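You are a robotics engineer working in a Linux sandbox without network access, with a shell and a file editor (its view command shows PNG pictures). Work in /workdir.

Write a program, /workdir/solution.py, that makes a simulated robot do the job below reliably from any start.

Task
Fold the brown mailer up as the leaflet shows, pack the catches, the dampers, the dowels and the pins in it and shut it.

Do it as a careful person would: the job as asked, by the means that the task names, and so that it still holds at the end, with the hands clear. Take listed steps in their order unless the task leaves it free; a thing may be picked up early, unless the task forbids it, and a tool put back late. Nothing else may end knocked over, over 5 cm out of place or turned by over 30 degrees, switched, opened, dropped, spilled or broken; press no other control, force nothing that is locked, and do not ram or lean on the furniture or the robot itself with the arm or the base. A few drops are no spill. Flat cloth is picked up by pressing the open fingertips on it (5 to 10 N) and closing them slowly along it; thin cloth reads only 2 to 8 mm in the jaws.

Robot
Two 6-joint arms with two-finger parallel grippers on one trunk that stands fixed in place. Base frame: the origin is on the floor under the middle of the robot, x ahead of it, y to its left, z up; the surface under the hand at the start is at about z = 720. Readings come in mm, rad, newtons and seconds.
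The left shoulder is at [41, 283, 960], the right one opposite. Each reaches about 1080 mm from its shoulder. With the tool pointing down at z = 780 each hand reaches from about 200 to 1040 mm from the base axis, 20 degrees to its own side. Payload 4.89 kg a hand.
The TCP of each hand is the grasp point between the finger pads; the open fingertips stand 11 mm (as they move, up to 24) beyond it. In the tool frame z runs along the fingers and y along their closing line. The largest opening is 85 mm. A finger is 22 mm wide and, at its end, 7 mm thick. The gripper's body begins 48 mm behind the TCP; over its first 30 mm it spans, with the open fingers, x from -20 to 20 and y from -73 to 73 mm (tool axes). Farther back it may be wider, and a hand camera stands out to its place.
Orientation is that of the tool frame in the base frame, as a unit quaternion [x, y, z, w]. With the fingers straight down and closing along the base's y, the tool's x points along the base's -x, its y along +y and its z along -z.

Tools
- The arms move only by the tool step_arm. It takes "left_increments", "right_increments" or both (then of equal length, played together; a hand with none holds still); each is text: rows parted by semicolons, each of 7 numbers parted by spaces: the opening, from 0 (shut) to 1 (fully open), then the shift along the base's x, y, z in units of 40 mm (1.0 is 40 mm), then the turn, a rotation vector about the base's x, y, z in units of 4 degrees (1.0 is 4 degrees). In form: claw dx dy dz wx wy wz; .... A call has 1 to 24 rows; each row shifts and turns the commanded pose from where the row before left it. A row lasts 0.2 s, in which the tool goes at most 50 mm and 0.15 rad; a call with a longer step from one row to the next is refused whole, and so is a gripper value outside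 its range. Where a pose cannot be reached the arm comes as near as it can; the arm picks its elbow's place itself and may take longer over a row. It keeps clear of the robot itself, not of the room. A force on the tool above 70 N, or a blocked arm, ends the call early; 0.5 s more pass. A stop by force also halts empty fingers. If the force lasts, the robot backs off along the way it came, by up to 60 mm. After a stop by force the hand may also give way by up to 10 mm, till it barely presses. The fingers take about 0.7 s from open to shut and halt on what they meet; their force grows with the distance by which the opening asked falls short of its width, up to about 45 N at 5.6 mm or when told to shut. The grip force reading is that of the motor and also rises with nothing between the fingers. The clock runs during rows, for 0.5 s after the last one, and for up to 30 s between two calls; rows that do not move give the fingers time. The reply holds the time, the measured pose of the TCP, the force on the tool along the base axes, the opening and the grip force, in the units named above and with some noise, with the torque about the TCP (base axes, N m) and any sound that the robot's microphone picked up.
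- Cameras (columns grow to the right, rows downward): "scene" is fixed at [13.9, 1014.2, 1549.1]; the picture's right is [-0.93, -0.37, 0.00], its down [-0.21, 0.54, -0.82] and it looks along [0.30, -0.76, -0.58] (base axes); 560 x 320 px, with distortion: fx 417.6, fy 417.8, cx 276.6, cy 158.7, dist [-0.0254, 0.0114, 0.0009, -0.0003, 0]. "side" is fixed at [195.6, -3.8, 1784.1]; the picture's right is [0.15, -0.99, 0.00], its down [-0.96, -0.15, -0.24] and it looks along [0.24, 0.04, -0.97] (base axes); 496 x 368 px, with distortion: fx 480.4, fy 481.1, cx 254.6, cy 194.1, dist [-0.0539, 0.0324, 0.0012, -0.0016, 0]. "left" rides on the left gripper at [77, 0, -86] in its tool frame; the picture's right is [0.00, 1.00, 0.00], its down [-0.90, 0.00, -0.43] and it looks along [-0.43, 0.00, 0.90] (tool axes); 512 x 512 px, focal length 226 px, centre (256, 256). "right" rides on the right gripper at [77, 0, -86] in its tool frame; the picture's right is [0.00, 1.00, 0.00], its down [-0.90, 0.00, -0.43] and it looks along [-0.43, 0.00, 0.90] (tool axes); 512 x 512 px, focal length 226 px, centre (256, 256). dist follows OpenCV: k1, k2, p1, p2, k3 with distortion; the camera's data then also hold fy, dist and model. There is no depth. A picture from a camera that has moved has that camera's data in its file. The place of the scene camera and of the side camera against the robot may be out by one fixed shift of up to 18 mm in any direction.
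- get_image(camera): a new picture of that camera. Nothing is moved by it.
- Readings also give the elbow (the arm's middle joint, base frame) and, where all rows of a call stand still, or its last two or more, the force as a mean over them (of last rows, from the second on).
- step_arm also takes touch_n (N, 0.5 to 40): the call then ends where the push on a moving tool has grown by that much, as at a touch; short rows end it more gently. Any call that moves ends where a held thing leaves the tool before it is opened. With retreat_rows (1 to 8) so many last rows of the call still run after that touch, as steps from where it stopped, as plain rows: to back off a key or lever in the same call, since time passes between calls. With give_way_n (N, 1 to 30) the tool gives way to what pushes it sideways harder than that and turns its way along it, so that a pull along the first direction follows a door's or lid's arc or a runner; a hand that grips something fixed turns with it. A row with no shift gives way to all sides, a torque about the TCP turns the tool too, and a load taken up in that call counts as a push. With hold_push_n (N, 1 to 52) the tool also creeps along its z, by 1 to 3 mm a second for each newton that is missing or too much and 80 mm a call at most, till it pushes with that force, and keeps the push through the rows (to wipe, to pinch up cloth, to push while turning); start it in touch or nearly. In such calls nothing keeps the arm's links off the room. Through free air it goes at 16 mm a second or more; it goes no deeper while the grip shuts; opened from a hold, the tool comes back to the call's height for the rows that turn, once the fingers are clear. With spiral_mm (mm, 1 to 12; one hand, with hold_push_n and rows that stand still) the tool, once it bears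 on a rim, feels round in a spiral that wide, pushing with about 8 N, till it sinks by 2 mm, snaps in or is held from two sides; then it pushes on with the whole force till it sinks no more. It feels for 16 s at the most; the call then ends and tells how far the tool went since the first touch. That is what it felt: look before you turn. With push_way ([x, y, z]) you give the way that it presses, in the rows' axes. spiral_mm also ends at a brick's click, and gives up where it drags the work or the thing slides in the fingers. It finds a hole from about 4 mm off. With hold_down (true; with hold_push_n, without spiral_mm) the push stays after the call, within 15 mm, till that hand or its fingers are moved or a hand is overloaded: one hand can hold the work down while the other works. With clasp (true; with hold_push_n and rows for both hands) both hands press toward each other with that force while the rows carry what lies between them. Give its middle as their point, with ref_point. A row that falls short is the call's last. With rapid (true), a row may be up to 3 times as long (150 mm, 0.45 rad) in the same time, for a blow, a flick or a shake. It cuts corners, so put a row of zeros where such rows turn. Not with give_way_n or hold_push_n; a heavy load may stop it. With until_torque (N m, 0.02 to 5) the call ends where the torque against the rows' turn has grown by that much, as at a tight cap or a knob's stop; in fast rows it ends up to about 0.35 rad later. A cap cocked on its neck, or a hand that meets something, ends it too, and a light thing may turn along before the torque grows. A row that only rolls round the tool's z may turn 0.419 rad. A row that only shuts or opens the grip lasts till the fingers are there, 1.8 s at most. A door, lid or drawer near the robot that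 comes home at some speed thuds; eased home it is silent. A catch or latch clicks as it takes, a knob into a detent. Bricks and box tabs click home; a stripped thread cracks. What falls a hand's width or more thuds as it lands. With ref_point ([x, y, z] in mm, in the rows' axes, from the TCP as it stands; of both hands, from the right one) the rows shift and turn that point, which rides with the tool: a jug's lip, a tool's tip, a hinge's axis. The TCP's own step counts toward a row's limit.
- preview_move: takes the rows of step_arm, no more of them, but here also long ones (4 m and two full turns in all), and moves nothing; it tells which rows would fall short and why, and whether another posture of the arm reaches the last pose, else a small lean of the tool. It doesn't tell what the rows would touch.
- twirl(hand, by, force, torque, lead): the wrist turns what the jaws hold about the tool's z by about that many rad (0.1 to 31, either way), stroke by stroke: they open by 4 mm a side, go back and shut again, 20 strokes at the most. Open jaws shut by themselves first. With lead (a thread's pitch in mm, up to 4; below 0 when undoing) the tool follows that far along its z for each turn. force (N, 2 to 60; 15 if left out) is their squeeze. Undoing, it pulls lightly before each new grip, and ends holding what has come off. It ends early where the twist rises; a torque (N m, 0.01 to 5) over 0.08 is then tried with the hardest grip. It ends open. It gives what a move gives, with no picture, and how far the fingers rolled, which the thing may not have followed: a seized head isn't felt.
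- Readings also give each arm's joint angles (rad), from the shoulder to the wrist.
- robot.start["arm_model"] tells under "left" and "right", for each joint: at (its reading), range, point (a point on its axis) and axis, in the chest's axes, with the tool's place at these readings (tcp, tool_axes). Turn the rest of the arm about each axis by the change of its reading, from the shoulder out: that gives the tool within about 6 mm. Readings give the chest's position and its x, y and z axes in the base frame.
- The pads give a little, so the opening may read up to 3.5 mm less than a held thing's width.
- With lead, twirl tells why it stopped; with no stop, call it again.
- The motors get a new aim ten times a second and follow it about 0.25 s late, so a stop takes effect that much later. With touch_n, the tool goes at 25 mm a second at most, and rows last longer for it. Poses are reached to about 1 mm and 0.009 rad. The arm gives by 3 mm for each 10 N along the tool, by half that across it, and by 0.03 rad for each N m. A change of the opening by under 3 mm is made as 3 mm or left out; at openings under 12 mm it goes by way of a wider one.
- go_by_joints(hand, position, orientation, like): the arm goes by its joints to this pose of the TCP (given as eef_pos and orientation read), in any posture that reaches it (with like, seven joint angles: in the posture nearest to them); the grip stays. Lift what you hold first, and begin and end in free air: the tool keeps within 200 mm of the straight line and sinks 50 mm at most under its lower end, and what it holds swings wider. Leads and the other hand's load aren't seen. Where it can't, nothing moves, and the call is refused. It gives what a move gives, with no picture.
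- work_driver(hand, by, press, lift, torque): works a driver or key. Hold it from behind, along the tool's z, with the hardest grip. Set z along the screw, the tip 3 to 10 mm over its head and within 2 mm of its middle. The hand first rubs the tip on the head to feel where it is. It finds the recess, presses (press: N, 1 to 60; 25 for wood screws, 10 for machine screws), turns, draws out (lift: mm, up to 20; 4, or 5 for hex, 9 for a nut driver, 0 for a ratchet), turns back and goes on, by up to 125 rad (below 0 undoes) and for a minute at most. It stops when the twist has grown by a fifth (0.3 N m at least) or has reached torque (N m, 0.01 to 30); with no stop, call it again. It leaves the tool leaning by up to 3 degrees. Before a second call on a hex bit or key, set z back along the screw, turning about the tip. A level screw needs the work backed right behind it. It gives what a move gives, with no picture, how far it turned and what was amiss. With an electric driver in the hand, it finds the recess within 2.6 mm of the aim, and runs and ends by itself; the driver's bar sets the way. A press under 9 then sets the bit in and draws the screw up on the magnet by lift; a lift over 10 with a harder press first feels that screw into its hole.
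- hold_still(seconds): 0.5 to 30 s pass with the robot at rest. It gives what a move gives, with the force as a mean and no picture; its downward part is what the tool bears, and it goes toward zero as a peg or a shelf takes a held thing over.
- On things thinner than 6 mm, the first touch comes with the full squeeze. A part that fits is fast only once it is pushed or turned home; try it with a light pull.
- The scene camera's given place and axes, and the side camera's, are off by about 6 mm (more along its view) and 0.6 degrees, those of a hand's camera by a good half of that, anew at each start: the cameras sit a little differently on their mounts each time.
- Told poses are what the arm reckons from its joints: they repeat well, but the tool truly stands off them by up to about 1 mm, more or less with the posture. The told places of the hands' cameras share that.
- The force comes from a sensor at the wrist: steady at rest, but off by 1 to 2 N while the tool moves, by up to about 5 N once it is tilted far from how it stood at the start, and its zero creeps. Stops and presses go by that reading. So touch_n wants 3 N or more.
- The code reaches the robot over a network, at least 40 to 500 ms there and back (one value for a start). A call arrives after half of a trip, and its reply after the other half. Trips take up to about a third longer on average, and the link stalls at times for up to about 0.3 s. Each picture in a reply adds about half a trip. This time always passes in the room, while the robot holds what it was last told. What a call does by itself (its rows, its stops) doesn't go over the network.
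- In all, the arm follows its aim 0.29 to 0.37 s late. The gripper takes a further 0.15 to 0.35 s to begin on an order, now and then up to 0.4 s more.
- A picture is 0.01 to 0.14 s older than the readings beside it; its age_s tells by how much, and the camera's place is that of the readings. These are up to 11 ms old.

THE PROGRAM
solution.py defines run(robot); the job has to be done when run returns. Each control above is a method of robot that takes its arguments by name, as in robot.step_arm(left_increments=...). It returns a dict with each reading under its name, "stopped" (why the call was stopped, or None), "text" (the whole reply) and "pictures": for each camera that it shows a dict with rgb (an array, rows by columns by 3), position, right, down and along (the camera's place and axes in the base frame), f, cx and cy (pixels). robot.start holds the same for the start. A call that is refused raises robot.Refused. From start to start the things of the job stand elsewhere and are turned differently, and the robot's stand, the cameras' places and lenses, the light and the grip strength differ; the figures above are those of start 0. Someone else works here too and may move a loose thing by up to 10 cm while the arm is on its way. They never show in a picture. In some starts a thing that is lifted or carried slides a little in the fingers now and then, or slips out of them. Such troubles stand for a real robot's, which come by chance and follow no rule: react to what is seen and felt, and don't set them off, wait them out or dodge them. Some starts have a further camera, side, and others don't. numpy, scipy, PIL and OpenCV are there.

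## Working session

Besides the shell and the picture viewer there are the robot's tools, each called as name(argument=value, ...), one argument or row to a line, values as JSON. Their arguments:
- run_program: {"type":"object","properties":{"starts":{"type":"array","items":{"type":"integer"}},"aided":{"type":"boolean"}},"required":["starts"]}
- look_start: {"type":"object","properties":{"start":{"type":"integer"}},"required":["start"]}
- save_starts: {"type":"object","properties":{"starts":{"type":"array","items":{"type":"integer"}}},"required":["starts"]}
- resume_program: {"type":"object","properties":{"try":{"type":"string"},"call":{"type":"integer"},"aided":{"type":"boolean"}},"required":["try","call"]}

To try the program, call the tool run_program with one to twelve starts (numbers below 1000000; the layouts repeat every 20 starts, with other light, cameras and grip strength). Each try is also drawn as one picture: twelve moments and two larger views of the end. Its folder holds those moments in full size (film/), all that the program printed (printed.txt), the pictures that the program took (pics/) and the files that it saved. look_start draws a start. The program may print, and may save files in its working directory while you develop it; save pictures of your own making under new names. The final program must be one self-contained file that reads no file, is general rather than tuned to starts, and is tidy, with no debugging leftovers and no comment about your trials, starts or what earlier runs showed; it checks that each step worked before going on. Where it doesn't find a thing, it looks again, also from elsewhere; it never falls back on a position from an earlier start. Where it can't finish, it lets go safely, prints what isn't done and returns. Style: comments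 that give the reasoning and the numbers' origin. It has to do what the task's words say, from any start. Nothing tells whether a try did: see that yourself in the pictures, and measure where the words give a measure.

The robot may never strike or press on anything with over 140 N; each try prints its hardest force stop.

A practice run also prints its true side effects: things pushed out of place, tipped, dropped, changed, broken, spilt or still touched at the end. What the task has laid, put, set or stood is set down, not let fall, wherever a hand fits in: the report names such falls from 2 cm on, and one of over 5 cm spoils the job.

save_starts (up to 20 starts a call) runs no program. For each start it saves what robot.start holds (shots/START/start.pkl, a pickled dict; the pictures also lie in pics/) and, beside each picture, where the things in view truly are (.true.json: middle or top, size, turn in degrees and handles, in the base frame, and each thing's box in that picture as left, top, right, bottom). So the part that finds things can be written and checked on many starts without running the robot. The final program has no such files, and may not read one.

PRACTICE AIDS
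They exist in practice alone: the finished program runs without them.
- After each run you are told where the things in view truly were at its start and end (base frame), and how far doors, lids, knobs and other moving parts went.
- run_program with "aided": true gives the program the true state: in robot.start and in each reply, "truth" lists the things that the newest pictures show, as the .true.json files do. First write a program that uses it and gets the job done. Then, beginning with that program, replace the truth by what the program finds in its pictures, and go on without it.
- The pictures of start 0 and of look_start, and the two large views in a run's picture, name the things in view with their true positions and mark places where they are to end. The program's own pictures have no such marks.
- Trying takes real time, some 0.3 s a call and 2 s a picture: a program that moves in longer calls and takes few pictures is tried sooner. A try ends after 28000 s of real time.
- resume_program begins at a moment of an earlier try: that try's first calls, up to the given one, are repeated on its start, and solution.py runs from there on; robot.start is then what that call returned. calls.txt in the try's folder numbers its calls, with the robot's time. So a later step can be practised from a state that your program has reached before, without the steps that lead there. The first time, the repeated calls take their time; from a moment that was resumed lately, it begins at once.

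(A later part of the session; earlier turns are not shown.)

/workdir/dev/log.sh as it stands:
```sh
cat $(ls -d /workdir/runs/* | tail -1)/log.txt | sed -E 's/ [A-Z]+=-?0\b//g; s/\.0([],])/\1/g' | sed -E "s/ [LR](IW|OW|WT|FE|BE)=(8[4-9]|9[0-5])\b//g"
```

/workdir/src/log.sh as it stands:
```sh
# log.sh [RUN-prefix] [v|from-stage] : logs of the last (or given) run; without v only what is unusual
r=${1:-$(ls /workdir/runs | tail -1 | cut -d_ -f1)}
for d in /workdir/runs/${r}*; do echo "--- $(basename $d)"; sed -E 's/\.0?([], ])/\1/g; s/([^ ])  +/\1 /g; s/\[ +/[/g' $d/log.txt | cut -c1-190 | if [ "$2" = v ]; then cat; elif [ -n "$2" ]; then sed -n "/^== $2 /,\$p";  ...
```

run_program(
  starts=[40,41,43,45,46,49,50,58],
  aided=true,
)

```text
start 40: the program ran to its end; ended at 798 s after 291 calls; force stops 0; side effects: none; picture: runs/064_start40/film.png
truly, at the start (base frame, mm): brown mailer middle [383.0, 38.0, 721.0], turned -94.0 degrees; catches middle [522.0, 260.0, 729.0], turned -78.0 degrees; brown mailer inside top [387.0, 38.0, 723.0], turned -94.0 degrees; dampers middle [401.0, 349.0, 729.0], turned 17.0 degrees; dowels middle [363.0, -369.0, 729.0], turned 93.0 degrees; pins middle [450.0, -243.0, 729.0], turned 109.0 degrees; mailer leaflet middle [746.0, -104.0, 853.0], turned -105.0 degrees; brown mailer left lid wing middle [553.0, 133.0, 721.0], turned to 0.0 degrees (shut 90.0, open 0.0); brown mailer left back ear middle [472.0, 150.0, 721.0], turned to 0.0 degrees (shut 90.0, open 0.0); brown mailer left inner wall middle [397.0, 224.0, 721.0], turned to 0.0 degrees (shut 90.0, open 0.0); brown mailer left wall top middle [395.0, 194.0, 721.0], turned to 0.0 degrees (shut 90.0, open 0.0); brown mailer left outer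 wall middle [393.0, 164.0, 721.0], turned to -0.0 degrees (shut 90.0, open 0.0); brown mailer right lid wing middle [538.0, -81.0, 721.0], turned to 0.0 degrees (shut 90.0, open 0.0); brown mailer lid middle [545.0, 26.0, 721.0], turned to -0.0 degrees (shut 90.0, open 0.0); brown mailer back wall middle [465.0, 32.0, 721.0], turned to -0.0 degrees (shut 90.0, open 0.0); brown mailer left front ear middle [312.0, 162.0, 721.0], turned to -0.0 degrees (shut 90.0, open 0.0)
truly, at the end (base frame, mm): brown mailer middle [483.0, 3.0, 721.0], turned -89.0 degrees; brown mailer left wall top middle [481.0, 98.0, 776.0], turned to 93.2 degrees (shut 90.0, open 0.0); brown mailer right wall top middle [485.0, -92.0, 777.0], turned to 88.0 degrees (shut 90.0, open 0.0); brown mailer left outer wall middle [481.0, 102.0, 749.0], turned to 89.5 degrees (shut 90.0, open 0.0); brown mailer right outer wall middle [485.0, -95.0, 749.0], turned to 89.5 degrees (shut 90.0, open 0.0); brown mailer left inner wall middle [481.0, 94.0, 749.0], turned to 86.1 degrees (shut 90.0, open 0.0); brown mailer left lid wing middle [481.0, 89.0, 755.0], turned to 92.6 degrees (shut 90.0, open 0.0); brown mailer right inner wall middle [485.0, -88.0, 750.0], turned to 91.3 degrees (shut 90.0, open 0.0); brown mailer right lid wing middle [485.0, -79.0, 755.0], turned to 103.3 degrees (shut 90.0, open 0.0); mailer leaflet middle [746.0, -104.0, 853.0], turned -105.0 degrees; brown mailer back wall middle [536.0, 4.0, 749.0], turned to 91.3 degrees (shut 90.0, open 0.0); brown mailer lid middle [483.0, 3.0, 775.0], turned to 90.7 degrees (shut 90.0, open 0.0); brown mailer tuck flap middle [431.0, 2.0, 749.0], turned to 88.9 degrees (shut 90.0, open 0.0); brown mailer front wall middle [428.0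, 2.0, 749.0], turned to 89.1 degrees (shut 90.0, open 0.0)
truly, parts that move: brown mailer left lid wing turns from 90 (shut) to 0 (open) degrees: 0 at the start, 0 to 168.5 on the way, 92.6 at the end; brown mailer left back ear turns from 90 (shut) to 0 (open) degrees: 0 at the start, 0 to 163.9 on the way, 89.5 at the end; brown mailer left inner wall turns from 90 (shut) to 0 (open) degrees: 0 at the start, 0 to 103.2 on the way, 86.1 at the end; brown mailer left wall top turns from 90 (shut) to 0 (open) degrees: 0 at the start, 0 to 99.3 on the way, 93.2 at the end; brown mailer left outer wall turns from 90 (shut) to 0 (open) degrees: -0 at the start, -0.2 to 90.5 on the way, 89.5 at the end; brown mailer right lid wing turns from 90 (shut) to 0 (open) degrees: 0 at the start, 0 to 172 on the way, 103.3 at the end; brown mailer lid turns from 90 (shut) to 0 (open) degrees: -0 at the start, -1.5 to 90.7 on the way, 90.7 at the end; brown mailer back wall turns from 90 (shut) to 0 (open) degrees: -0 at the start, -0 to 134.8 on the way, 91.3 at the end

start 41: the program ran to its end; ended at 727 s after 257 calls; force stops 0; side effects: none; picture: runs/064_start41/film.png
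truly, at the start (base frame, mm): brown mailer middle [507.0, -3.0, 721.0], turned -88.0 degrees; catches middle [620.0, 397.0, 729.0], turned 134.0 degrees; brown mailer inside top [511.0, -3.0, 723.0], turned -88.0 degrees; dampers middle [739.0, 194.0, 729.0], turned -147.0 degrees; dowels middle [759.0, -211.0, 729.0], turned 106.0 degrees; pins middle [666.0, -372.0, 729.0], turned 55.0 degrees; brown mailer right inner wall middle [512.0, -190.0, 721.0], turned to 0.0 degrees (shut 90.0, open 0.0); brown mailer right back ear middle [591.0, -119.0, 721.0], turned to 0.0 degrees (shut 90.0, open 0.0); brown mailer right wall top middle [512.0, -159.0, 721.0], turned to 0.0 degrees (shut 90.0, open 0.0); brown mailer right lid wing middle [672.0, -105.0, 721.0], turned to 0.0 degrees (shut 90.0, open 0.0); mailer leaflet middle [919.0, 98.0, 853.0], turned -84.0 degrees; brown mailer left lid wing middle [666.0, 109.0, 721.0], turned to 0.0 degrees (shut 90.0, open 0.0); brown mailer right outer wall middle [511.0, -129.0, 721.0], turned to -0.0 degrees (shut 90.0, open 0.0); brown mailer left back ear middle [584.0, 118.0, 721.0], turned to 0.0 degrees (shut 90.0, open 0.0); brown mailer right front ear middle [430.0, -123.0, 721.0], turned to -0.0 degrees (shut 90.0, open 0.0); brown mailer left inner wall middle [501.0, 184.0, 721.0], turned to 0.0 degrees (shut 90.0, open 0.0)
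truly, at the end (base frame, mm): brown mailer middle [501.0, 13.0, 721.0], turned -89.0 degrees; brown mailer left wall top middle [499.0, 108.0, 776.0], turned to 92.3 degrees (shut 90.0, open 0.0); brown mailer right wall top middle [502.0, -83.0, 777.0], turned to 87.5 degrees (shut 90.0, open 0.0); brown mailer left outer wall middle [499.0, 111.0, 749.0], turned to 89.5 degrees (shut 90.0, open 0.0); brown mailer left inner wall middle [499.0, 104.0, 749.0], turned to 87.0 degrees (shut 90.0, open 0.0); brown mailer right outer wall middle [502.0, -86.0, 749.0], turned to 89.5 degrees (shut 90.0, open 0.0); brown mailer left lid wing middle [500.0, 98.0, 754.0], turned to 94.6 degrees (shut 90.0, open 0.0); brown mailer right inner wall middle [502.0, -79.0, 750.0], turned to 91.7 degrees (shut 90.0, open 0.0); brown mailer right lid wing middle [502.0, -70.0, 755.0], turned to 103.3 degrees (shut 90.0, open 0.0); brown mailer back wall middle [554.0, 13.0, 749.0], turned to 91.3 degrees (shut 90.0, open 0.0); brown mailer lid middle [501.0, 13.0, 774.0], turned to 91.2 degrees (shut 90.0, open 0.0); brown mailer tuck flap middle [449.0, 12.0, 748.0], turned to 88.3 degrees (shut 90.0, open 0.0); brown mailer front wall middle [446.0, 12.0, 749.0], turned to 89.1 degrees (shut 90.0, open 0.0); mailer leaflet middle [919.0, 98.0, 853.0], turned -84.0 degrees
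truly, parts that move: brown mailer right inner wall turns from 90 (shut) to 0 (open) degrees: 0 at the start, 0 to 109.5 on the way, 91.7 at the end; brown mailer right back ear turns from 90 (shut) to 0 (open) degrees: 0 at the start, 0 to 157.5 on the way, 89.5 at the end; brown mailer right wall top turns from 90 (shut) to 0 (open) degrees: 0 at the start, 0 to 98.1 on the way, 87.5 at the end; brown mailer right lid wing turns from 90 (shut) to 0 (open) degrees: 0 at the start, 0 to 172 on the way, 103.3 at the end; brown mailer left lid wing turns from 90 (shut) to 0 (open) degrees: 0 at the start, 0 to 172 on the way, 94.6 at the end; brown mailer right outer wall turns from 90 (shut) to 0 (open) degrees: -0 at the start, -0.1 to 90.5 on the way, 89.5 at the end; brown mailer left back ear turns from 90 (shut) to 0 (open) degrees: 0 at the start, 0 to 161.2 on the way, 89.5 at the end; brown mailer right front ear turns from 90 (shut) to 0 (open) degrees: -0 at the start, -0.3 to 162.7 on the way, 89.5 at the end

start 43: the program ran to its end; ended at 913 s after 327 calls; force stops 0; side effects: none; picture: runs/064_start43/film.png
truly, at the start (base frame, mm): brown mailer middle [453.0, -140.0, 721.0], turned -45.0 degrees; catches middle [408.0, 297.0, 729.0], turned -27.0 degrees; brown mailer inside top [455.0, -137.0, 723.0], turned -45.0 degrees; dampers middle [530.0, 266.0, 729.0], turned 44.0 degrees; dowels middle [493.0, -481.0, 729.0], turned -1.0 degrees; pins middle [392.0, -318.0, 729.0], turned -58.0 degrees; brown mailer right inner wall middle [585.0, -272.0, 721.0], turned to 0.0 degrees (shut 90.0, open 0.0); brown mailer right wall top middle [564.0, -250.0, 721.0], turned to 0.0 degrees (shut 90.0, open 0.0); brown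 mailer right front ear middle [480.0, -280.0, 721.0], turned to -0.0 degrees (shut 90.0, open 0.0); brown mailer right outer wall middle [542.0, -229.0, 721.0], turned to -0.0 degrees (shut 90.0, open 0.0); brown mailer tuck flap middle [620.0, 29.0, 721.0], turned to -0.0 degrees (shut 90.0, open 0.0); brown mailer right back ear middle [593.0, -166.0, 721.0], turned to 0.0 degrees (shut 90.0, open 0.0); brown mailer lid middle [567.0, -25.0, 721.0], turned to -0.0 degrees (shut 90.0, open 0.0); brown mailer left lid wing middle [491.0, 51.0, 721.0], turned to 0.0 degrees (shut 90.0, open 0.0); brown mailer right lid wing middle [643.0, -100.0, 721.0], turned to 0.0 degrees (shut 90.0, open 0.0); brown mailer front wall middle [395.0, -197.0, 721.0], turned to 0.0 degrees (shut 90.0, open 0.0)
truly, at the end (base frame, mm): brown mailer middle [486.0, 81.0, 721.0], turned -89.0 degrees; brown mailer right wall top middle [487.0, -14.0, 777.0], turned to 89.0 degrees (shut 90.0, open 0.0); brown mailer left wall top middle [484.0, 177.0, 776.0], turned to 93.4 degrees (shut 90.0, open 0.0); brown mailer right outer wall middle [487.0, -17.0, 749.0], turned to 89.5 degrees (shut 90.0, open 0.0); brown mailer left outer wall middle [484.0, 180.0, 749.0], turned to 89.5 degrees (shut 90.0, open 0.0); brown mailer right inner wall middle [487.0, -10.0, 750.0], turned to 90.3 degrees (shut 90.0, open 0.0); brown mailer left inner wall middle [484.0, 173.0, 749.0], turned to 85.9 degrees (shut 90.0, open 0.0); brown mailer left lid wing middle [485.0, 167.0, 755.0], turned to 94.1 degrees (shut 90.0, open 0.0); brown mailer right lid wing middle [487.0, -1.0, 756.0], turned to 103.3 degrees (shut 90.0, open 0.0); brown mailer back wall middle [539.0, 82.0, 749.0], turned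 to 91.3 degrees (shut 90.0, open 0.0); brown mailer lid middle [486.0, 81.0, 775.0], turned to 90.3 degrees (shut 90.0, open 0.0); brown mailer tuck flap middle [434.0, 81.0, 749.0], turned to 89.3 degrees (shut 90.0, open 0.0); brown mailer front wall middle [431.0, 81.0, 749.0], turned to 89.1 degrees (shut 90.0, open 0.0); mailer leaflet middle [849.0, -164.0, 853.0], turned -94.0 degrees
truly, parts that move: brown mailer right inner wall turns from 90 (shut) to 0 (open) degrees: 0 at the start, 0 to 109.6 on the way, 90.3 at the end; brown mailer right wall top turns from 90 (shut) to 0 (open) degrees: 0 at the start, 0 to 99 on the way, 89 at the end; brown mailer right front ear turns from 90 (shut) to 0 (open) degrees: -0 at the start, -0.4 to 163 on the way, 89.5 at the end; brown mailer right outer wall turns from 90 (shut) to 0 (open) degrees: -0 at the start, -0.2 to 90.5 on the way, 89.5 at the end; brown mailer tuck flap turns from 90 (shut) to 0 (open) degrees: -0 at the start, -2.1 to 111.7 on the way, 89.3 at the end; brown mailer right back ear turns from 90 (shut) to 0 (open) degrees: 0 at the start, -0.1 to 164.2 on the way, 89.5 at the end; brown mailer lid turns from 90 (shut) to 0 (open) degrees: -0 at the start, -1.7 to 90.3 on the way, 90.3 at the end; brown mailer left lid wing turns from 90 (shut) to 0 (open) degrees: 0 at the start, 0 to 169 on the way, 94.1 at the end

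start 45: the program ran to its end; ended at 875 s after 337 calls; force stops 0; side effects: none; picture: runs/064_start45/film.png
truly, at the start (base frame, mm): brown mailer middle [654.0, 48.0, 721.0], turned 173.0 degrees; catches middle [514.0, 342.0, 729.0], turned 33.0 degrees; brown mailer inside top [654.0, 44.0, 723.0], turned 173.0 degrees; dampers middle [523.0, 247.0, 729.0], turned -124.0 degrees; dowels middle [588.0, -363.0, 729.0], turned -138.0 degrees; pins middle [814.0, -279.0, 729.0], turned 78.0 degrees; brown mailer right front ear middle [547.0, 142.0, 721.0], turned to -0.0 degrees (shut 90.0, open 0.0); brown mailer front wall middle [665.0, 128.0, 721.0], turned to 0.0 degrees (shut 90.0, open 0.0); brown mailer right wall top middle [499.0, 67.0, 721.0], turned to 0.0 degrees (shut 90.0, open 0.0); brown mailer right outer wall middle [529.0, 63.0, 721.0], turned to -0.0 degrees (shut 90.0, open 0.0); brown mailer right inner wall middle [469.0, 71.0, 721.0], turned to 0.0 degrees (shut 90.0, open 0.0); brown mailer tuck flap middle [625.0, -188.0, 721.0], turned to -0.0 degrees (shut 90.0, open 0.0); brown mailer right lid wing middle [528.0, -100.0, 721.0], turned to 0.0 degrees (shut 90.0, open 0.0); brown mailer lid middle [634.0, -112.0, 721.0], turned to -0.0 degrees (shut 90.0, open 0.0); brown mailer right back ear middle [527.0, -17.0, 721.0], turned to 0.0 degrees (shut 90.0, open 0.0); brown mailer left front ear middle [782.0, 113.0, 721.0], turned to -0.0 degrees (shut 90.0, open 0.0)
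truly, at the end (base frame, mm): brown mailer left wall top middle [544.0, 93.0, 777.0], turned to 82.4 degrees (shut 90.0, open 0.0); brown mailer right wall top middle [550.0, -97.0, 777.0], turned to 88.0 degrees (shut 90.0, open 0.0); brown mailer left outer wall middle [544.0, 96.0, 749.0], turned to 89.5 degrees (shut 90.0, open 0.0); brown mailer right outer wall middle [550.0, -101.0, 749.0], turned to 89.5 degrees (shut 90.0, open 0.0); brown mailer left inner wall middle [544.0, 89.0, 750.0], turned to 96.8 degrees (shut 90.0, open 0.0); brown mailer right inner wall middle [550.0, -93.0, 750.0], turned to 91.2 degrees (shut 90.0, open 0.0); brown mailer left lid wing middle [545.0, 84.0, 754.0], turned to 93.1 degrees (shut 90.0, open 0.0); brown mailer right lid wing middle [550.0, -84.0, 755.0], turned to 103.3 degrees (shut 90.0, open 0.0); brown mailer back wall middle [600.0, 0.0, 749.0], turned to 91.1 degrees (shut 90.0, open 0.0); brown mailer lid middle [547.0, -2.0, 774.0], turned to 91.2 degrees (shut 90.0, open 0.0); brown mailer tuck flap middle [496.0, -4.0, 748.0], turned to 88.3 degrees (shut 90.0, open 0.0); brown mailer front wall middle [492.0, -4.0, 749.0], turned to 89.3 degrees (shut 90.0, open 0.0); mailer leaflet middle [1005.0, -88.0, 853.0], turned -96.0 degrees
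truly, parts that move: brown mailer right front ear turns from 90 (shut) to 0 (open) degrees: -0 at the start, -0.2 to 167.1 on the way, 89.5 at the end; brown mailer front wall turns from 90 (shut) to 0 (open) degrees: 0 at the start, 0 to 94.3 on the way, 89.3 at the end; brown mailer right wall top turns from 90 (shut) to 0 (open) degrees: 0 at the start, 0 to 97.4 on the way, 88 at the end; brown mailer right outer wall turns from 90 (shut) to 0 (open) degrees: -0 at the start, -0.6 to 90.5 on the way, 89.5 at the end; brown mailer right inner wall turns from 90 (shut) to 0 (open) degrees: 0 at the start, 0 to 109.1 on the way, 91.2 at the end; brown mailer tuck flap turns from 90 (shut) to 0 (open) degrees: -0 at the start, -2 to 112.1 on the way, 88.3 at the end; brown mailer right lid wing turns from 90 (shut) to 0 (open) degrees: 0 at the start, 0 to 172 on the way, 103.3 at the end; brown mailer lid turns from 90 (shut) to 0 (open) degrees: -0 at the start, -1.6 to 91.2 on the way, 91.2 at the end

start 46: the program ran to its end; ended at 801 s after 291 calls; force stops 0; side effects: none; picture: runs/064_start46/film.png
truly, at the start (base frame, mm): brown mailer middle [492.0, 56.0, 721.0], turned -60.0 degrees; catches middle [671.0, 322.0, 729.0], turned -42.0 degrees; brown mailer inside top [495.0, 58.0, 723.0], turned -60.0 degrees; dampers middle [468.0, 431.0, 729.0], turned -145.0 degrees; dowels middle [718.0, -94.0, 729.0], turned 144.0 degrees; pins middle [520.0, -360.0, 729.0], turned -132.0 degrees; brown mailer right inner wall middle [584.0, -107.0, 721.0], turned to 0.0 degrees (shut 90.0, open 0.0); brown mailer right wall top middle [569.0, -80.0, 721.0], turned to 0.0 degrees (shut 90.0, open 0.0); brown mailer left back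 ear middle [503.0, 199.0, 721.0], turned to 0.0 degrees (shut 90.0, open 0.0); brown mailer left lid wing middle [580.0, 229.0, 721.0], turned to 0.0 degrees (shut 90.0, open 0.0); brown mailer left wall top middle [415.0, 192.0, 721.0], turned to 0.0 degrees (shut 90.0, open 0.0); brown mailer left outer wall middle [430.0, 166.0, 721.0], turned to -0.0 degrees (shut 90.0, open 0.0); brown mailer right outer wall middle [554.0, -54.0, 721.0], turned to -0.0 degrees (shut 90.0, open 0.0); brown mailer right back ear middle [620.0, -8.0, 721.0], turned to 0.0 degrees (shut 90.0, open 0.0); brown mailer left inner wall middle [400.0, 219.0, 721.0], turned to 0.0 degrees (shut 90.0, open 0.0); brown mailer back wall middle [563.0, 96.0, 721.0], turned to -0.0 degrees (shut 90.0, open 0.0)
truly, at the end (base frame, mm): brown mailer middle [487.0, 14.0, 721.0], turned -91.0 degrees; brown mailer left wall top middle [489.0, 110.0, 777.0], turned to 87.8 degrees (shut 90.0, open 0.0); brown mailer right wall top middle [485.0, -81.0, 777.0], turned to 87.6 degrees (shut 90.0, open 0.0); brown mailer left outer wall middle [489.0, 113.0, 749.0], turned to 89.5 degrees (shut 90.0, open 0.0); brown mailer right outer wall middle [485.0, -84.0, 749.0], turned to 89.5 degrees (shut 90.0, open 0.0); brown mailer left inner wall middle [489.0, 106.0, 750.0], turned to 91.4 degrees (shut 90.0, open 0.0); brown mailer right inner wall middle [485.0, -77.0, 750.0], turned to 91.7 degrees (shut 90.0, open 0.0); brown mailer left lid wing middle [489.0, 100.0, 755.0], turned to 93.2 degrees (shut 90.0, open 0.0); brown mailer right lid wing middle [485.0, -68.0, 756.0], turned to 103.3 degrees (shut 90.0, open 0.0); brown mailer back wall middle [540.0, 13.0, 749.0], turned to 91.3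 degrees (shut 90.0, open 0.0); brown mailer lid middle [487.0, 14.0, 775.0], turned to 90.1 degrees (shut 90.0, open 0.0); brown mailer tuck flap middle [436.0, 16.0, 750.0], turned to 89.5 degrees (shut 90.0, open 0.0); brown mailer front wall middle [433.0, 16.0, 749.0], turned to 89.1 degrees (shut 90.0, open 0.0); mailer leaflet middle [865.0, 179.0, 853.0], turned -80.0 degrees
truly, parts that move: brown mailer right inner wall turns from 90 (shut) to 0 (open) degrees: 0 at the start, 0 to 109.8 on the way, 91.7 at the end; brown mailer right wall top turns from 90 (shut) to 0 (open) degrees: 0 at the start, 0 to 99.2 on the way, 87.6 at the end; brown mailer left back ear turns from 90 (shut) to 0 (open) degrees: 0 at the start, 0 to 164.9 on the way, 89.5 at the end; brown mailer left lid wing turns from 90 (shut) to 0 (open) degrees: 0 at the start, 0 to 169.3 on the way, 93.2 at the end; brown mailer left wall top turns from 90 (shut) to 0 (open) degrees: 0 at the start, 0 to 99 on the way, 87.8 at the end; brown mailer left outer wall turns from 90 (shut) to 0 (open) degrees: -0 at the start, -0.3 to 90.5 on the way, 89.5 at the end; brown mailer right outer wall turns from 90 (shut) to 0 (open) degrees: -0 at the start, -0.3 to 90.5 on the way, 89.5 at the end; brown mailer right back ear turns from 90 (shut) to 0 (open) degrees: 0 at the start, -0.1 to 162.5 on the way, 89.5 at the end

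start 49: the program ran to its end; ended at 727 s after 279 calls; force stops 0; side effects: none; picture: runs/064_start49/film.png
truly, at the start (base frame, mm): brown mailer middle [385.0, -43.0, 721.0], turned -94.0 degrees; catches middle [558.0, 136.0, 729.0], turned 49.0 degrees; brown mailer inside top [389.0, -43.0, 723.0], turned -94.0 degrees; dampers middle [386.0, 232.0, 729.0], turned -114.0 degrees; dowels middle [386.0, -354.0, 729.0], turned -52.0 degrees; pins middle [409.0, -479.0, 729.0], turned -21.0 degrees; brown mailer left lid wing middle [555.0, 52.0, 721.0], turned to 0.0 degrees (shut 90.0, open 0.0); brown mailer left back ear middle [474.0, 69.0, 721.0], turned to 0.0 degrees (shut 90.0, open 0.0); brown mailer left wall top middle [397.0, 113.0, 721.0], turned to 0.0 degrees (shut 90.0, open 0.0); brown mailer left inner wall middle [399.0, 144.0, 721.0], turned to 0.0 degrees (shut 90.0, open 0.0); brown mailer left outer wall middle [395.0, 83.0, 721.0], turned to -0.0 degrees (shut 90.0, open 0.0); brown mailer lid middle [546.0, -55.0, 721.0], turned to -0.0 degrees (shut 90.0, open 0.0); brown mailer back wall middle [467.0, -49.0, 721.0], turned to -0.0 degrees (shut 90.0, open 0.0); brown mailer tuck flap middle [622.0, -60.0, 721.0], turned to -0.0 degrees (shut 90.0, open 0.0); mailer leaflet middle [770.0, -78.0, 853.0], turned -94.0 degrees; brown mailer left front ear middle [314.0, 81.0, 721.0], turned to -0.0 degrees (shut 90.0, open 0.0)
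truly, at the end (base frame, mm): brown mailer middle [487.0, 5.0, 721.0], turned -91.0 degrees; brown mailer right wall top middle [485.0, -90.0, 777.0], turned to 88.4 degrees (shut 90.0, open 0.0); brown mailer left wall top middle [489.0, 100.0, 776.0], turned to 93.4 degrees (shut 90.0, open 0.0); brown mailer right outer wall middle [485.0, -93.0, 749.0], turned to 89.5 degrees (shut 90.0, open 0.0); brown mailer left outer wall middle [489.0, 104.0, 749.0], turned to 89.5 degrees (shut 90.0, open 0.0); brown mailer right inner wall middle [485.0, -86.0, 750.0], turned to 90.8 degrees (shut 90.0, open 0.0); brown mailer left inner wall middle [489.0, 96.0, 749.0], turned to 85.8 degrees (shut 90.0, open 0.0); brown mailer left lid wing middle [488.0, 91.0, 755.0], turned to 93.1 degrees (shut 90.0, open 0.0); brown mailer right lid wing middle [485.0, -77.0, 756.0], turned to 103.3 degrees (shut 90.0, open 0.0); brown mailer back wall middle [540.0, 4.0, 749.0], turned to 91.3 degrees (shut 90.0, open 0.0); brown mailer lid middle [487.0, 5.0, 775.0], turned to 90.0 degrees (shut 90.0, open 0.0); mailer leaflet middle [770.0, -78.0, 853.0], turned -94.0 degrees; brown mailer tuck flap middle [435.0, 6.0, 750.0], turned to 89.6 degrees (shut 90.0, open 0.0); brown mailer front wall middle [432.0, 6.0, 749.0], turned to 89.1 degrees (shut 90.0, open 0.0)
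truly, parts that move: brown mailer left lid wing turns from 90 (shut) to 0 (open) degrees: 0 at the start, 0 to 169.3 on the way, 93.1 at the end; brown mailer left back ear turns from 90 (shut) to 0 (open) degrees: 0 at the start, 0 to 164 on the way, 89.5 at the end; brown mailer left wall top turns from 90 (shut) to 0 (open) degrees: 0 at the start, 0 to 98.1 on the way, 93.4 at the end; brown mailer left inner wall turns from 90 (shut) to 0 (open) degrees: 0 at the start, 0 to 108.8 on the way, 85.8 at the end; brown mailer left outer wall turns from 90 (shut) to 0 (open) degrees: -0 at the start, -0.1 to 90.5 on the way, 89.5 at the end; brown mailer lid turns from 90 (shut) to 0 (open) degrees: -0 at the start, -1.5 to 90 on the way, 90 at the end; brown mailer back wall turns from 90 (shut) to 0 (open) degrees: -0 at the start, -0 to 134.6 on the way, 91.3 at the end; brown mailer tuck flap turns from 90 (shut) to 0 (open) degrees: -0 at the start, -1.5 to 113.2 on the way, 89.6 at the end

start 50: the program ran to its end; ended at 867 s after 361 calls; force stops 0; side effects: none; picture: runs/064_start50/film.png
truly, at the start (base frame, mm): brown mailer middle [555.0, 110.0, 721.0], turned -120.0 degrees; catches middle [816.0, 227.0, 729.0], turned 131.0 degrees; brown mailer inside top [558.0, 108.0, 723.0], turned -120.0 degrees; dampers middle [476.0, 379.0, 729.0], turned 97.0 degrees; dowels middle [687.0, -183.0, 729.0], turned 16.0 degrees; pins middle [575.0, -169.0, 729.0], turned 33.0 degrees; brown mailer left front ear middle [545.0, 253.0, 721.0], turned to -0.0 degrees (shut 90.0, open 0.0); brown mailer left inner wall middle [649.0, 272.0, 721.0], turned to 0.0 degrees (shut 90.0, open 0.0); brown mailer left wall top middle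 [633.0, 246.0, 721.0], turned to 0.0 degrees (shut 90.0, open 0.0); brown mailer left outer wall middle [618.0, 219.0, 721.0], turned to -0.0 degrees (shut 90.0, open 0.0); brown mailer right lid wing middle [641.0, -64.0, 721.0], turned to 0.0 degrees (shut 90.0, open 0.0); brown mailer front wall middle [484.0, 151.0, 721.0], turned to 0.0 degrees (shut 90.0, open 0.0); brown mailer right back ear middle [564.0, -33.0, 721.0], turned to 0.0 degrees (shut 90.0, open 0.0); brown mailer right inner wall middle [461.0, -52.0, 721.0], turned to 0.0 degrees (shut 90.0, open 0.0); brown mailer right wall top middle [476.0, -26.0, 721.0], turned to 0.0 degrees (shut 90.0, open 0.0); brown mailer right outer wall middle [491.0, 1.0, 721.0], turned to -0.0 degrees (shut 90.0, open 0.0)
truly, at the end (base frame, mm): brown mailer right wall top middle [505.0, -95.0, 777.0], turned to 81.3 degrees (shut 90.0, open 0.0); brown mailer left wall top middle [504.0, 96.0, 776.0], turned to 90.5 degrees (shut 90.0, open 0.0); brown mailer right outer wall middle [505.0, -98.0, 749.0], turned to 89.6 degrees (shut 90.0, open 0.0); brown mailer left outer wall middle [504.0, 99.0, 749.0], turned to 89.5 degrees (shut 90.0, open 0.0); brown mailer right inner wall middle [505.0, -91.0, 751.0], turned to 97.9 degrees (shut 90.0, open 0.0); brown mailer left inner wall middle [504.0, 92.0, 749.0], turned to 88.7 degrees (shut 90.0, open 0.0); brown mailer left lid wing middle [504.0, 86.0, 755.0], turned to 93.0 degrees (shut 90.0, open 0.0); brown mailer right lid wing middle [505.0, -82.0, 756.0], turned to 103.3 degrees (shut 90.0, open 0.0); brown mailer back wall middle [558.0, 1.0, 749.0], turned to 90.9 degrees (shut 90.0, open 0.0); brown mailer lid middle [505.0, 0.0, 775.0],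 turned to 90.4 degrees (shut 90.0, open 0.0); brown mailer tuck flap middle [453.0, 0.0, 750.0], turned to 89.1 degrees (shut 90.0, open 0.0); brown mailer front wall middle [450.0, 0.0, 749.0], turned to 89.3 degrees (shut 90.0, open 0.0); mailer leaflet middle [959.0, -70.0, 853.0], turned -88.0 degrees
truly, parts that move: brown mailer left front ear turns from 90 (shut) to 0 (open) degrees: -0 at the start, -0.2 to 166.5 on the way, 89.5 at the end; brown mailer left inner wall turns from 90 (shut) to 0 (open) degrees: 0 at the start, 0 to 108.8 on the way, 88.7 at the end; brown mailer left wall top turns from 90 (shut) to 0 (open) degrees: 0 at the start, 0 to 99.4 on the way, 90.5 at the end; brown mailer left outer wall turns from 90 (shut) to 0 (open) degrees: -0 at the start, -0.3 to 90.5 on the way, 89.5 at the end; brown mailer right lid wing turns from 90 (shut) to 0 (open) degrees: 0 at the start, 0 to 172 on the way, 103.3 at the end; brown mailer front wall turns from 90 (shut) to 0 (open) degrees: 0 at the start, -0.5 to 93.6 on the way, 89.3 at the end; brown mailer right back ear turns from 90 (shut) to 0 (open) degrees: 0 at the start, -0.1 to 164.8 on the way, 89.5 at the end; brown mailer right inner wall turns from 90 (shut) to 0 (open) degrees: 0 at the start, 0 to 109.1 on the way, 97.9 at the end

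start 58: the program ran to its end; ended at 737 s after 289 calls; force stops 0; side effects: none; picture: runs/064_start58/film.png
truly, at the start (base frame, mm): brown mailer middle [569.0, -86.0, 721.0], turned -62.0 degrees; catches middle [635.0, 340.0, 729.0], turned -1.0 degrees; brown mailer inside top [573.0, -84.0, 723.0], turned -62.0 degrees; dampers middle [503.0, 265.0, 729.0], turned -18.0 degrees; dowels middle [680.0, -351.0, 729.0], turned -172.0 degrees; pins middle [519.0, -343.0, 729.0], turned 161.0 degrees; brown mailer right front ear middle [553.0, -228.0, 721.0], turned to -0.0 degrees (shut 90.0, open 0.0); brown mailer right inner wall middle [656.0, -252.0, 721.0], turned to 0.0 degrees (shut 90.0, open 0.0); brown mailer right wall top middle [642.0, -225.0, 721.0], turned to 0.0 degrees (shut 90.0, open 0.0); brown mailer right outer wall middle [628.0, -198.0, 721.0], turned to -0.0 degrees (shut 90.0, open 0.0); brown mailer left lid wing middle [664.0, 84.0, 721.0], turned to 0.0 degrees (shut 90.0, open 0.0); brown mailer front wall middle [497.0, -124.0, 721.0], turned to 0.0 degrees (shut 90.0, open 0.0); brown mailer left back ear middle [585.0, 56.0, 721.0], turned to 0.0 degrees (shut 90.0, open 0.0); brown mailer right back ear middle [695.0, -154.0, 721.0], turned to 0.0 degrees (shut 90.0, open 0.0); brown mailer tuck flap middle [780.0, 24.0, 721.0], turned to -0.0 degrees (shut 90.0, open 0.0); brown mailer left inner wall middle [483.0, 80.0, 721.0], turned to 0.0 degrees (shut 90.0, open 0.0)
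truly, at the end (base frame, mm): brown mailer middle [547.0, -3.0, 721.0], turned -89.0 degrees; brown mailer left wall top middle [545.0, 92.0, 777.0], turned to 81.8 degrees (shut 90.0, open 0.0); brown mailer right wall top middle [549.0, -99.0, 777.0], turned to 86.8 degrees (shut 90.0, open 0.0); brown mailer left outer wall middle [545.0, 95.0, 749.0], turned to 89.5 degrees (shut 90.0, open 0.0); brown mailer right outer wall middle [550.0, -102.0, 749.0], turned to 89.5 degrees (shut 90.0, open 0.0); brown mailer left inner wall middle [545.0, 88.0, 750.0], turned to 97.4 degrees (shut 90.0, open 0.0); brown mailer right inner wall middle [549.0, -95.0, 750.0], turned to 92.4 degrees (shut 90.0, open 0.0); brown mailer left lid wing middle [545.0, 83.0, 755.0], turned to 93.0 degrees (shut 90.0, open 0.0); brown mailer right lid wing middle [549.0, -86.0, 756.0], turned to 103.3 degrees (shut 90.0, open 0.0); brown mailer back wall middle [601.0, -2.0, 749.0], turned to 91.3 degrees (shut 90.0, open 0.0); brown mailer lid middle [548.0, -3.0, 775.0], turned to 90.0 degrees (shut 90.0, open 0.0); brown mailer tuck flap middle [496.0, -5.0, 750.0], turned to 89.6 degrees (shut 90.0, open 0.0); brown mailer front wall middle [493.0, -5.0, 749.0], turned to 89.1 degrees (shut 90.0, open 0.0); mailer leaflet middle [983.0, 10.0, 853.0], turned -96.0 degrees
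truly, parts that move: brown mailer right front ear turns from 90 (shut) to 0 (open) degrees: -0 at the start, -0.5 to 162.8 on the way, 89.5 at the end; brown mailer right inner wall turns from 90 (shut) to 0 (open) degrees: 0 at the start, 0 to 109.4 on the way, 92.4 at the end; brown mailer right wall top turns from 90 (shut) to 0 (open) degrees: 0 at the start, 0 to 99.1 on the way, 86.8 at the end; brown mailer right outer wall turns from 90 (shut) to 0 (open) degrees: -0 at the start, -0.2 to 90.5 on the way, 89.5 at the end; brown mailer left lid wing turns from 90 (shut) to 0 (open) degrees: 0 at the start, 0 to 169.7 on the way, 93 at the end; brown mailer front wall turns from 90 (shut) to 0 (open) degrees: 0 at the start, -0.2 to 94.4 on the way, 89.1 at the end; brown mailer left back ear turns from 90 (shut) to 0 (open) degrees: 0 at the start, 0 to 160 on the way, 89.5 at the end; brown mailer right back ear turns from 90 (shut) to 0 (open) degrees: 0 at the start, -0.1 to 163 on the way, 89.5 at the end
```

```bash
cd /workdir; sh src/log.sh | cut -c1-170
```

```text
--- 064_start40
#91 look [468.1 -2.5 -90.3] ag 0.78 [-1 -2.9 -0.3] Ba52 | BW56 FW90
shows catches 0.44 [-2 -0]
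shows dampers 0.41 [-2 -2]
The mailer is folded, packed and shut.
--- 064_start41
shows dampers 0.48 [-0 2]
The mailer is folded, packed and shut.
--- 064_start43
packing the dowels: lost the dowels
#231 snag [-0.1 0.3 -0.3] 
#289 look [477.7 77.4 -90.6] ag 0.71 [0.5 -0.2 -0.1] Rw-6 
The mailer is folded, packed and shut.
--- 064_start45
#174 deeper [-1.1 3.8 0.3] FW83 RBE90 RFE90 RIW44 ROW90 RWT85
shows dampers 0.39 [0 -2]
shutting the lid: the lid does not stay shut
#315 snag [-0.5 1.1 0 ] 
The mailer is folded, packed and shut.
--- 064_start46
#165 clamp [0.7 -0.4 0.1] LBE90 LFE90 LIW99 LOW90 LWT81
shows dampers 0.47 [-0 2]
shutting the lid: found nothing to press on
#263 snag [-9.6 0.6 -1.3] 
The mailer is folded, packed and shut.
--- 064_start49
shows dampers 0.37 [0 0]
#240 look [477.5 -1.6 -91.9] ag 0.71 [0.5 0.7 -0.3] Rw-6 
The mailer is folded, packed and shut.
--- 064_start50
#150 deeper [0.5 5.1 0.4] FW84 RBE90 RFE90 RIW40 ROW90 RWT87
shows dampers 0.46 [0.1 -2 ]
packing the pins: did not get hold of the pins
#245 snag [1 -0.3 0.3] 
shutting the lid: the lid does not stay shut
#312 snag [1.2 -0 0.3] 
shutting the lid: the lid does not stay shut
#339 snag [1.1 -0 0.3] 
The mailer is folded, packed and shut.
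--- 064_start58
shows catches 0.47 [-2 -2]
shows dampers 0.46 [0 0]
shows dowels 0.46 [2 0]
The mailer is folded, packed and shut.
```

```bash
cd /workdir; ls; wc -l src/*.py
```

```text
__pycache__
dev
pics
runs
shots
solution.py
src
start0
  249 src/a_base.py
  399 src/b_see.py
  308 src/c_lay.py
  464 src/d_fold.py
   40 src/e_main.py
   13 src/mk.py
   82 src/z_dev.py
 1555 total
```

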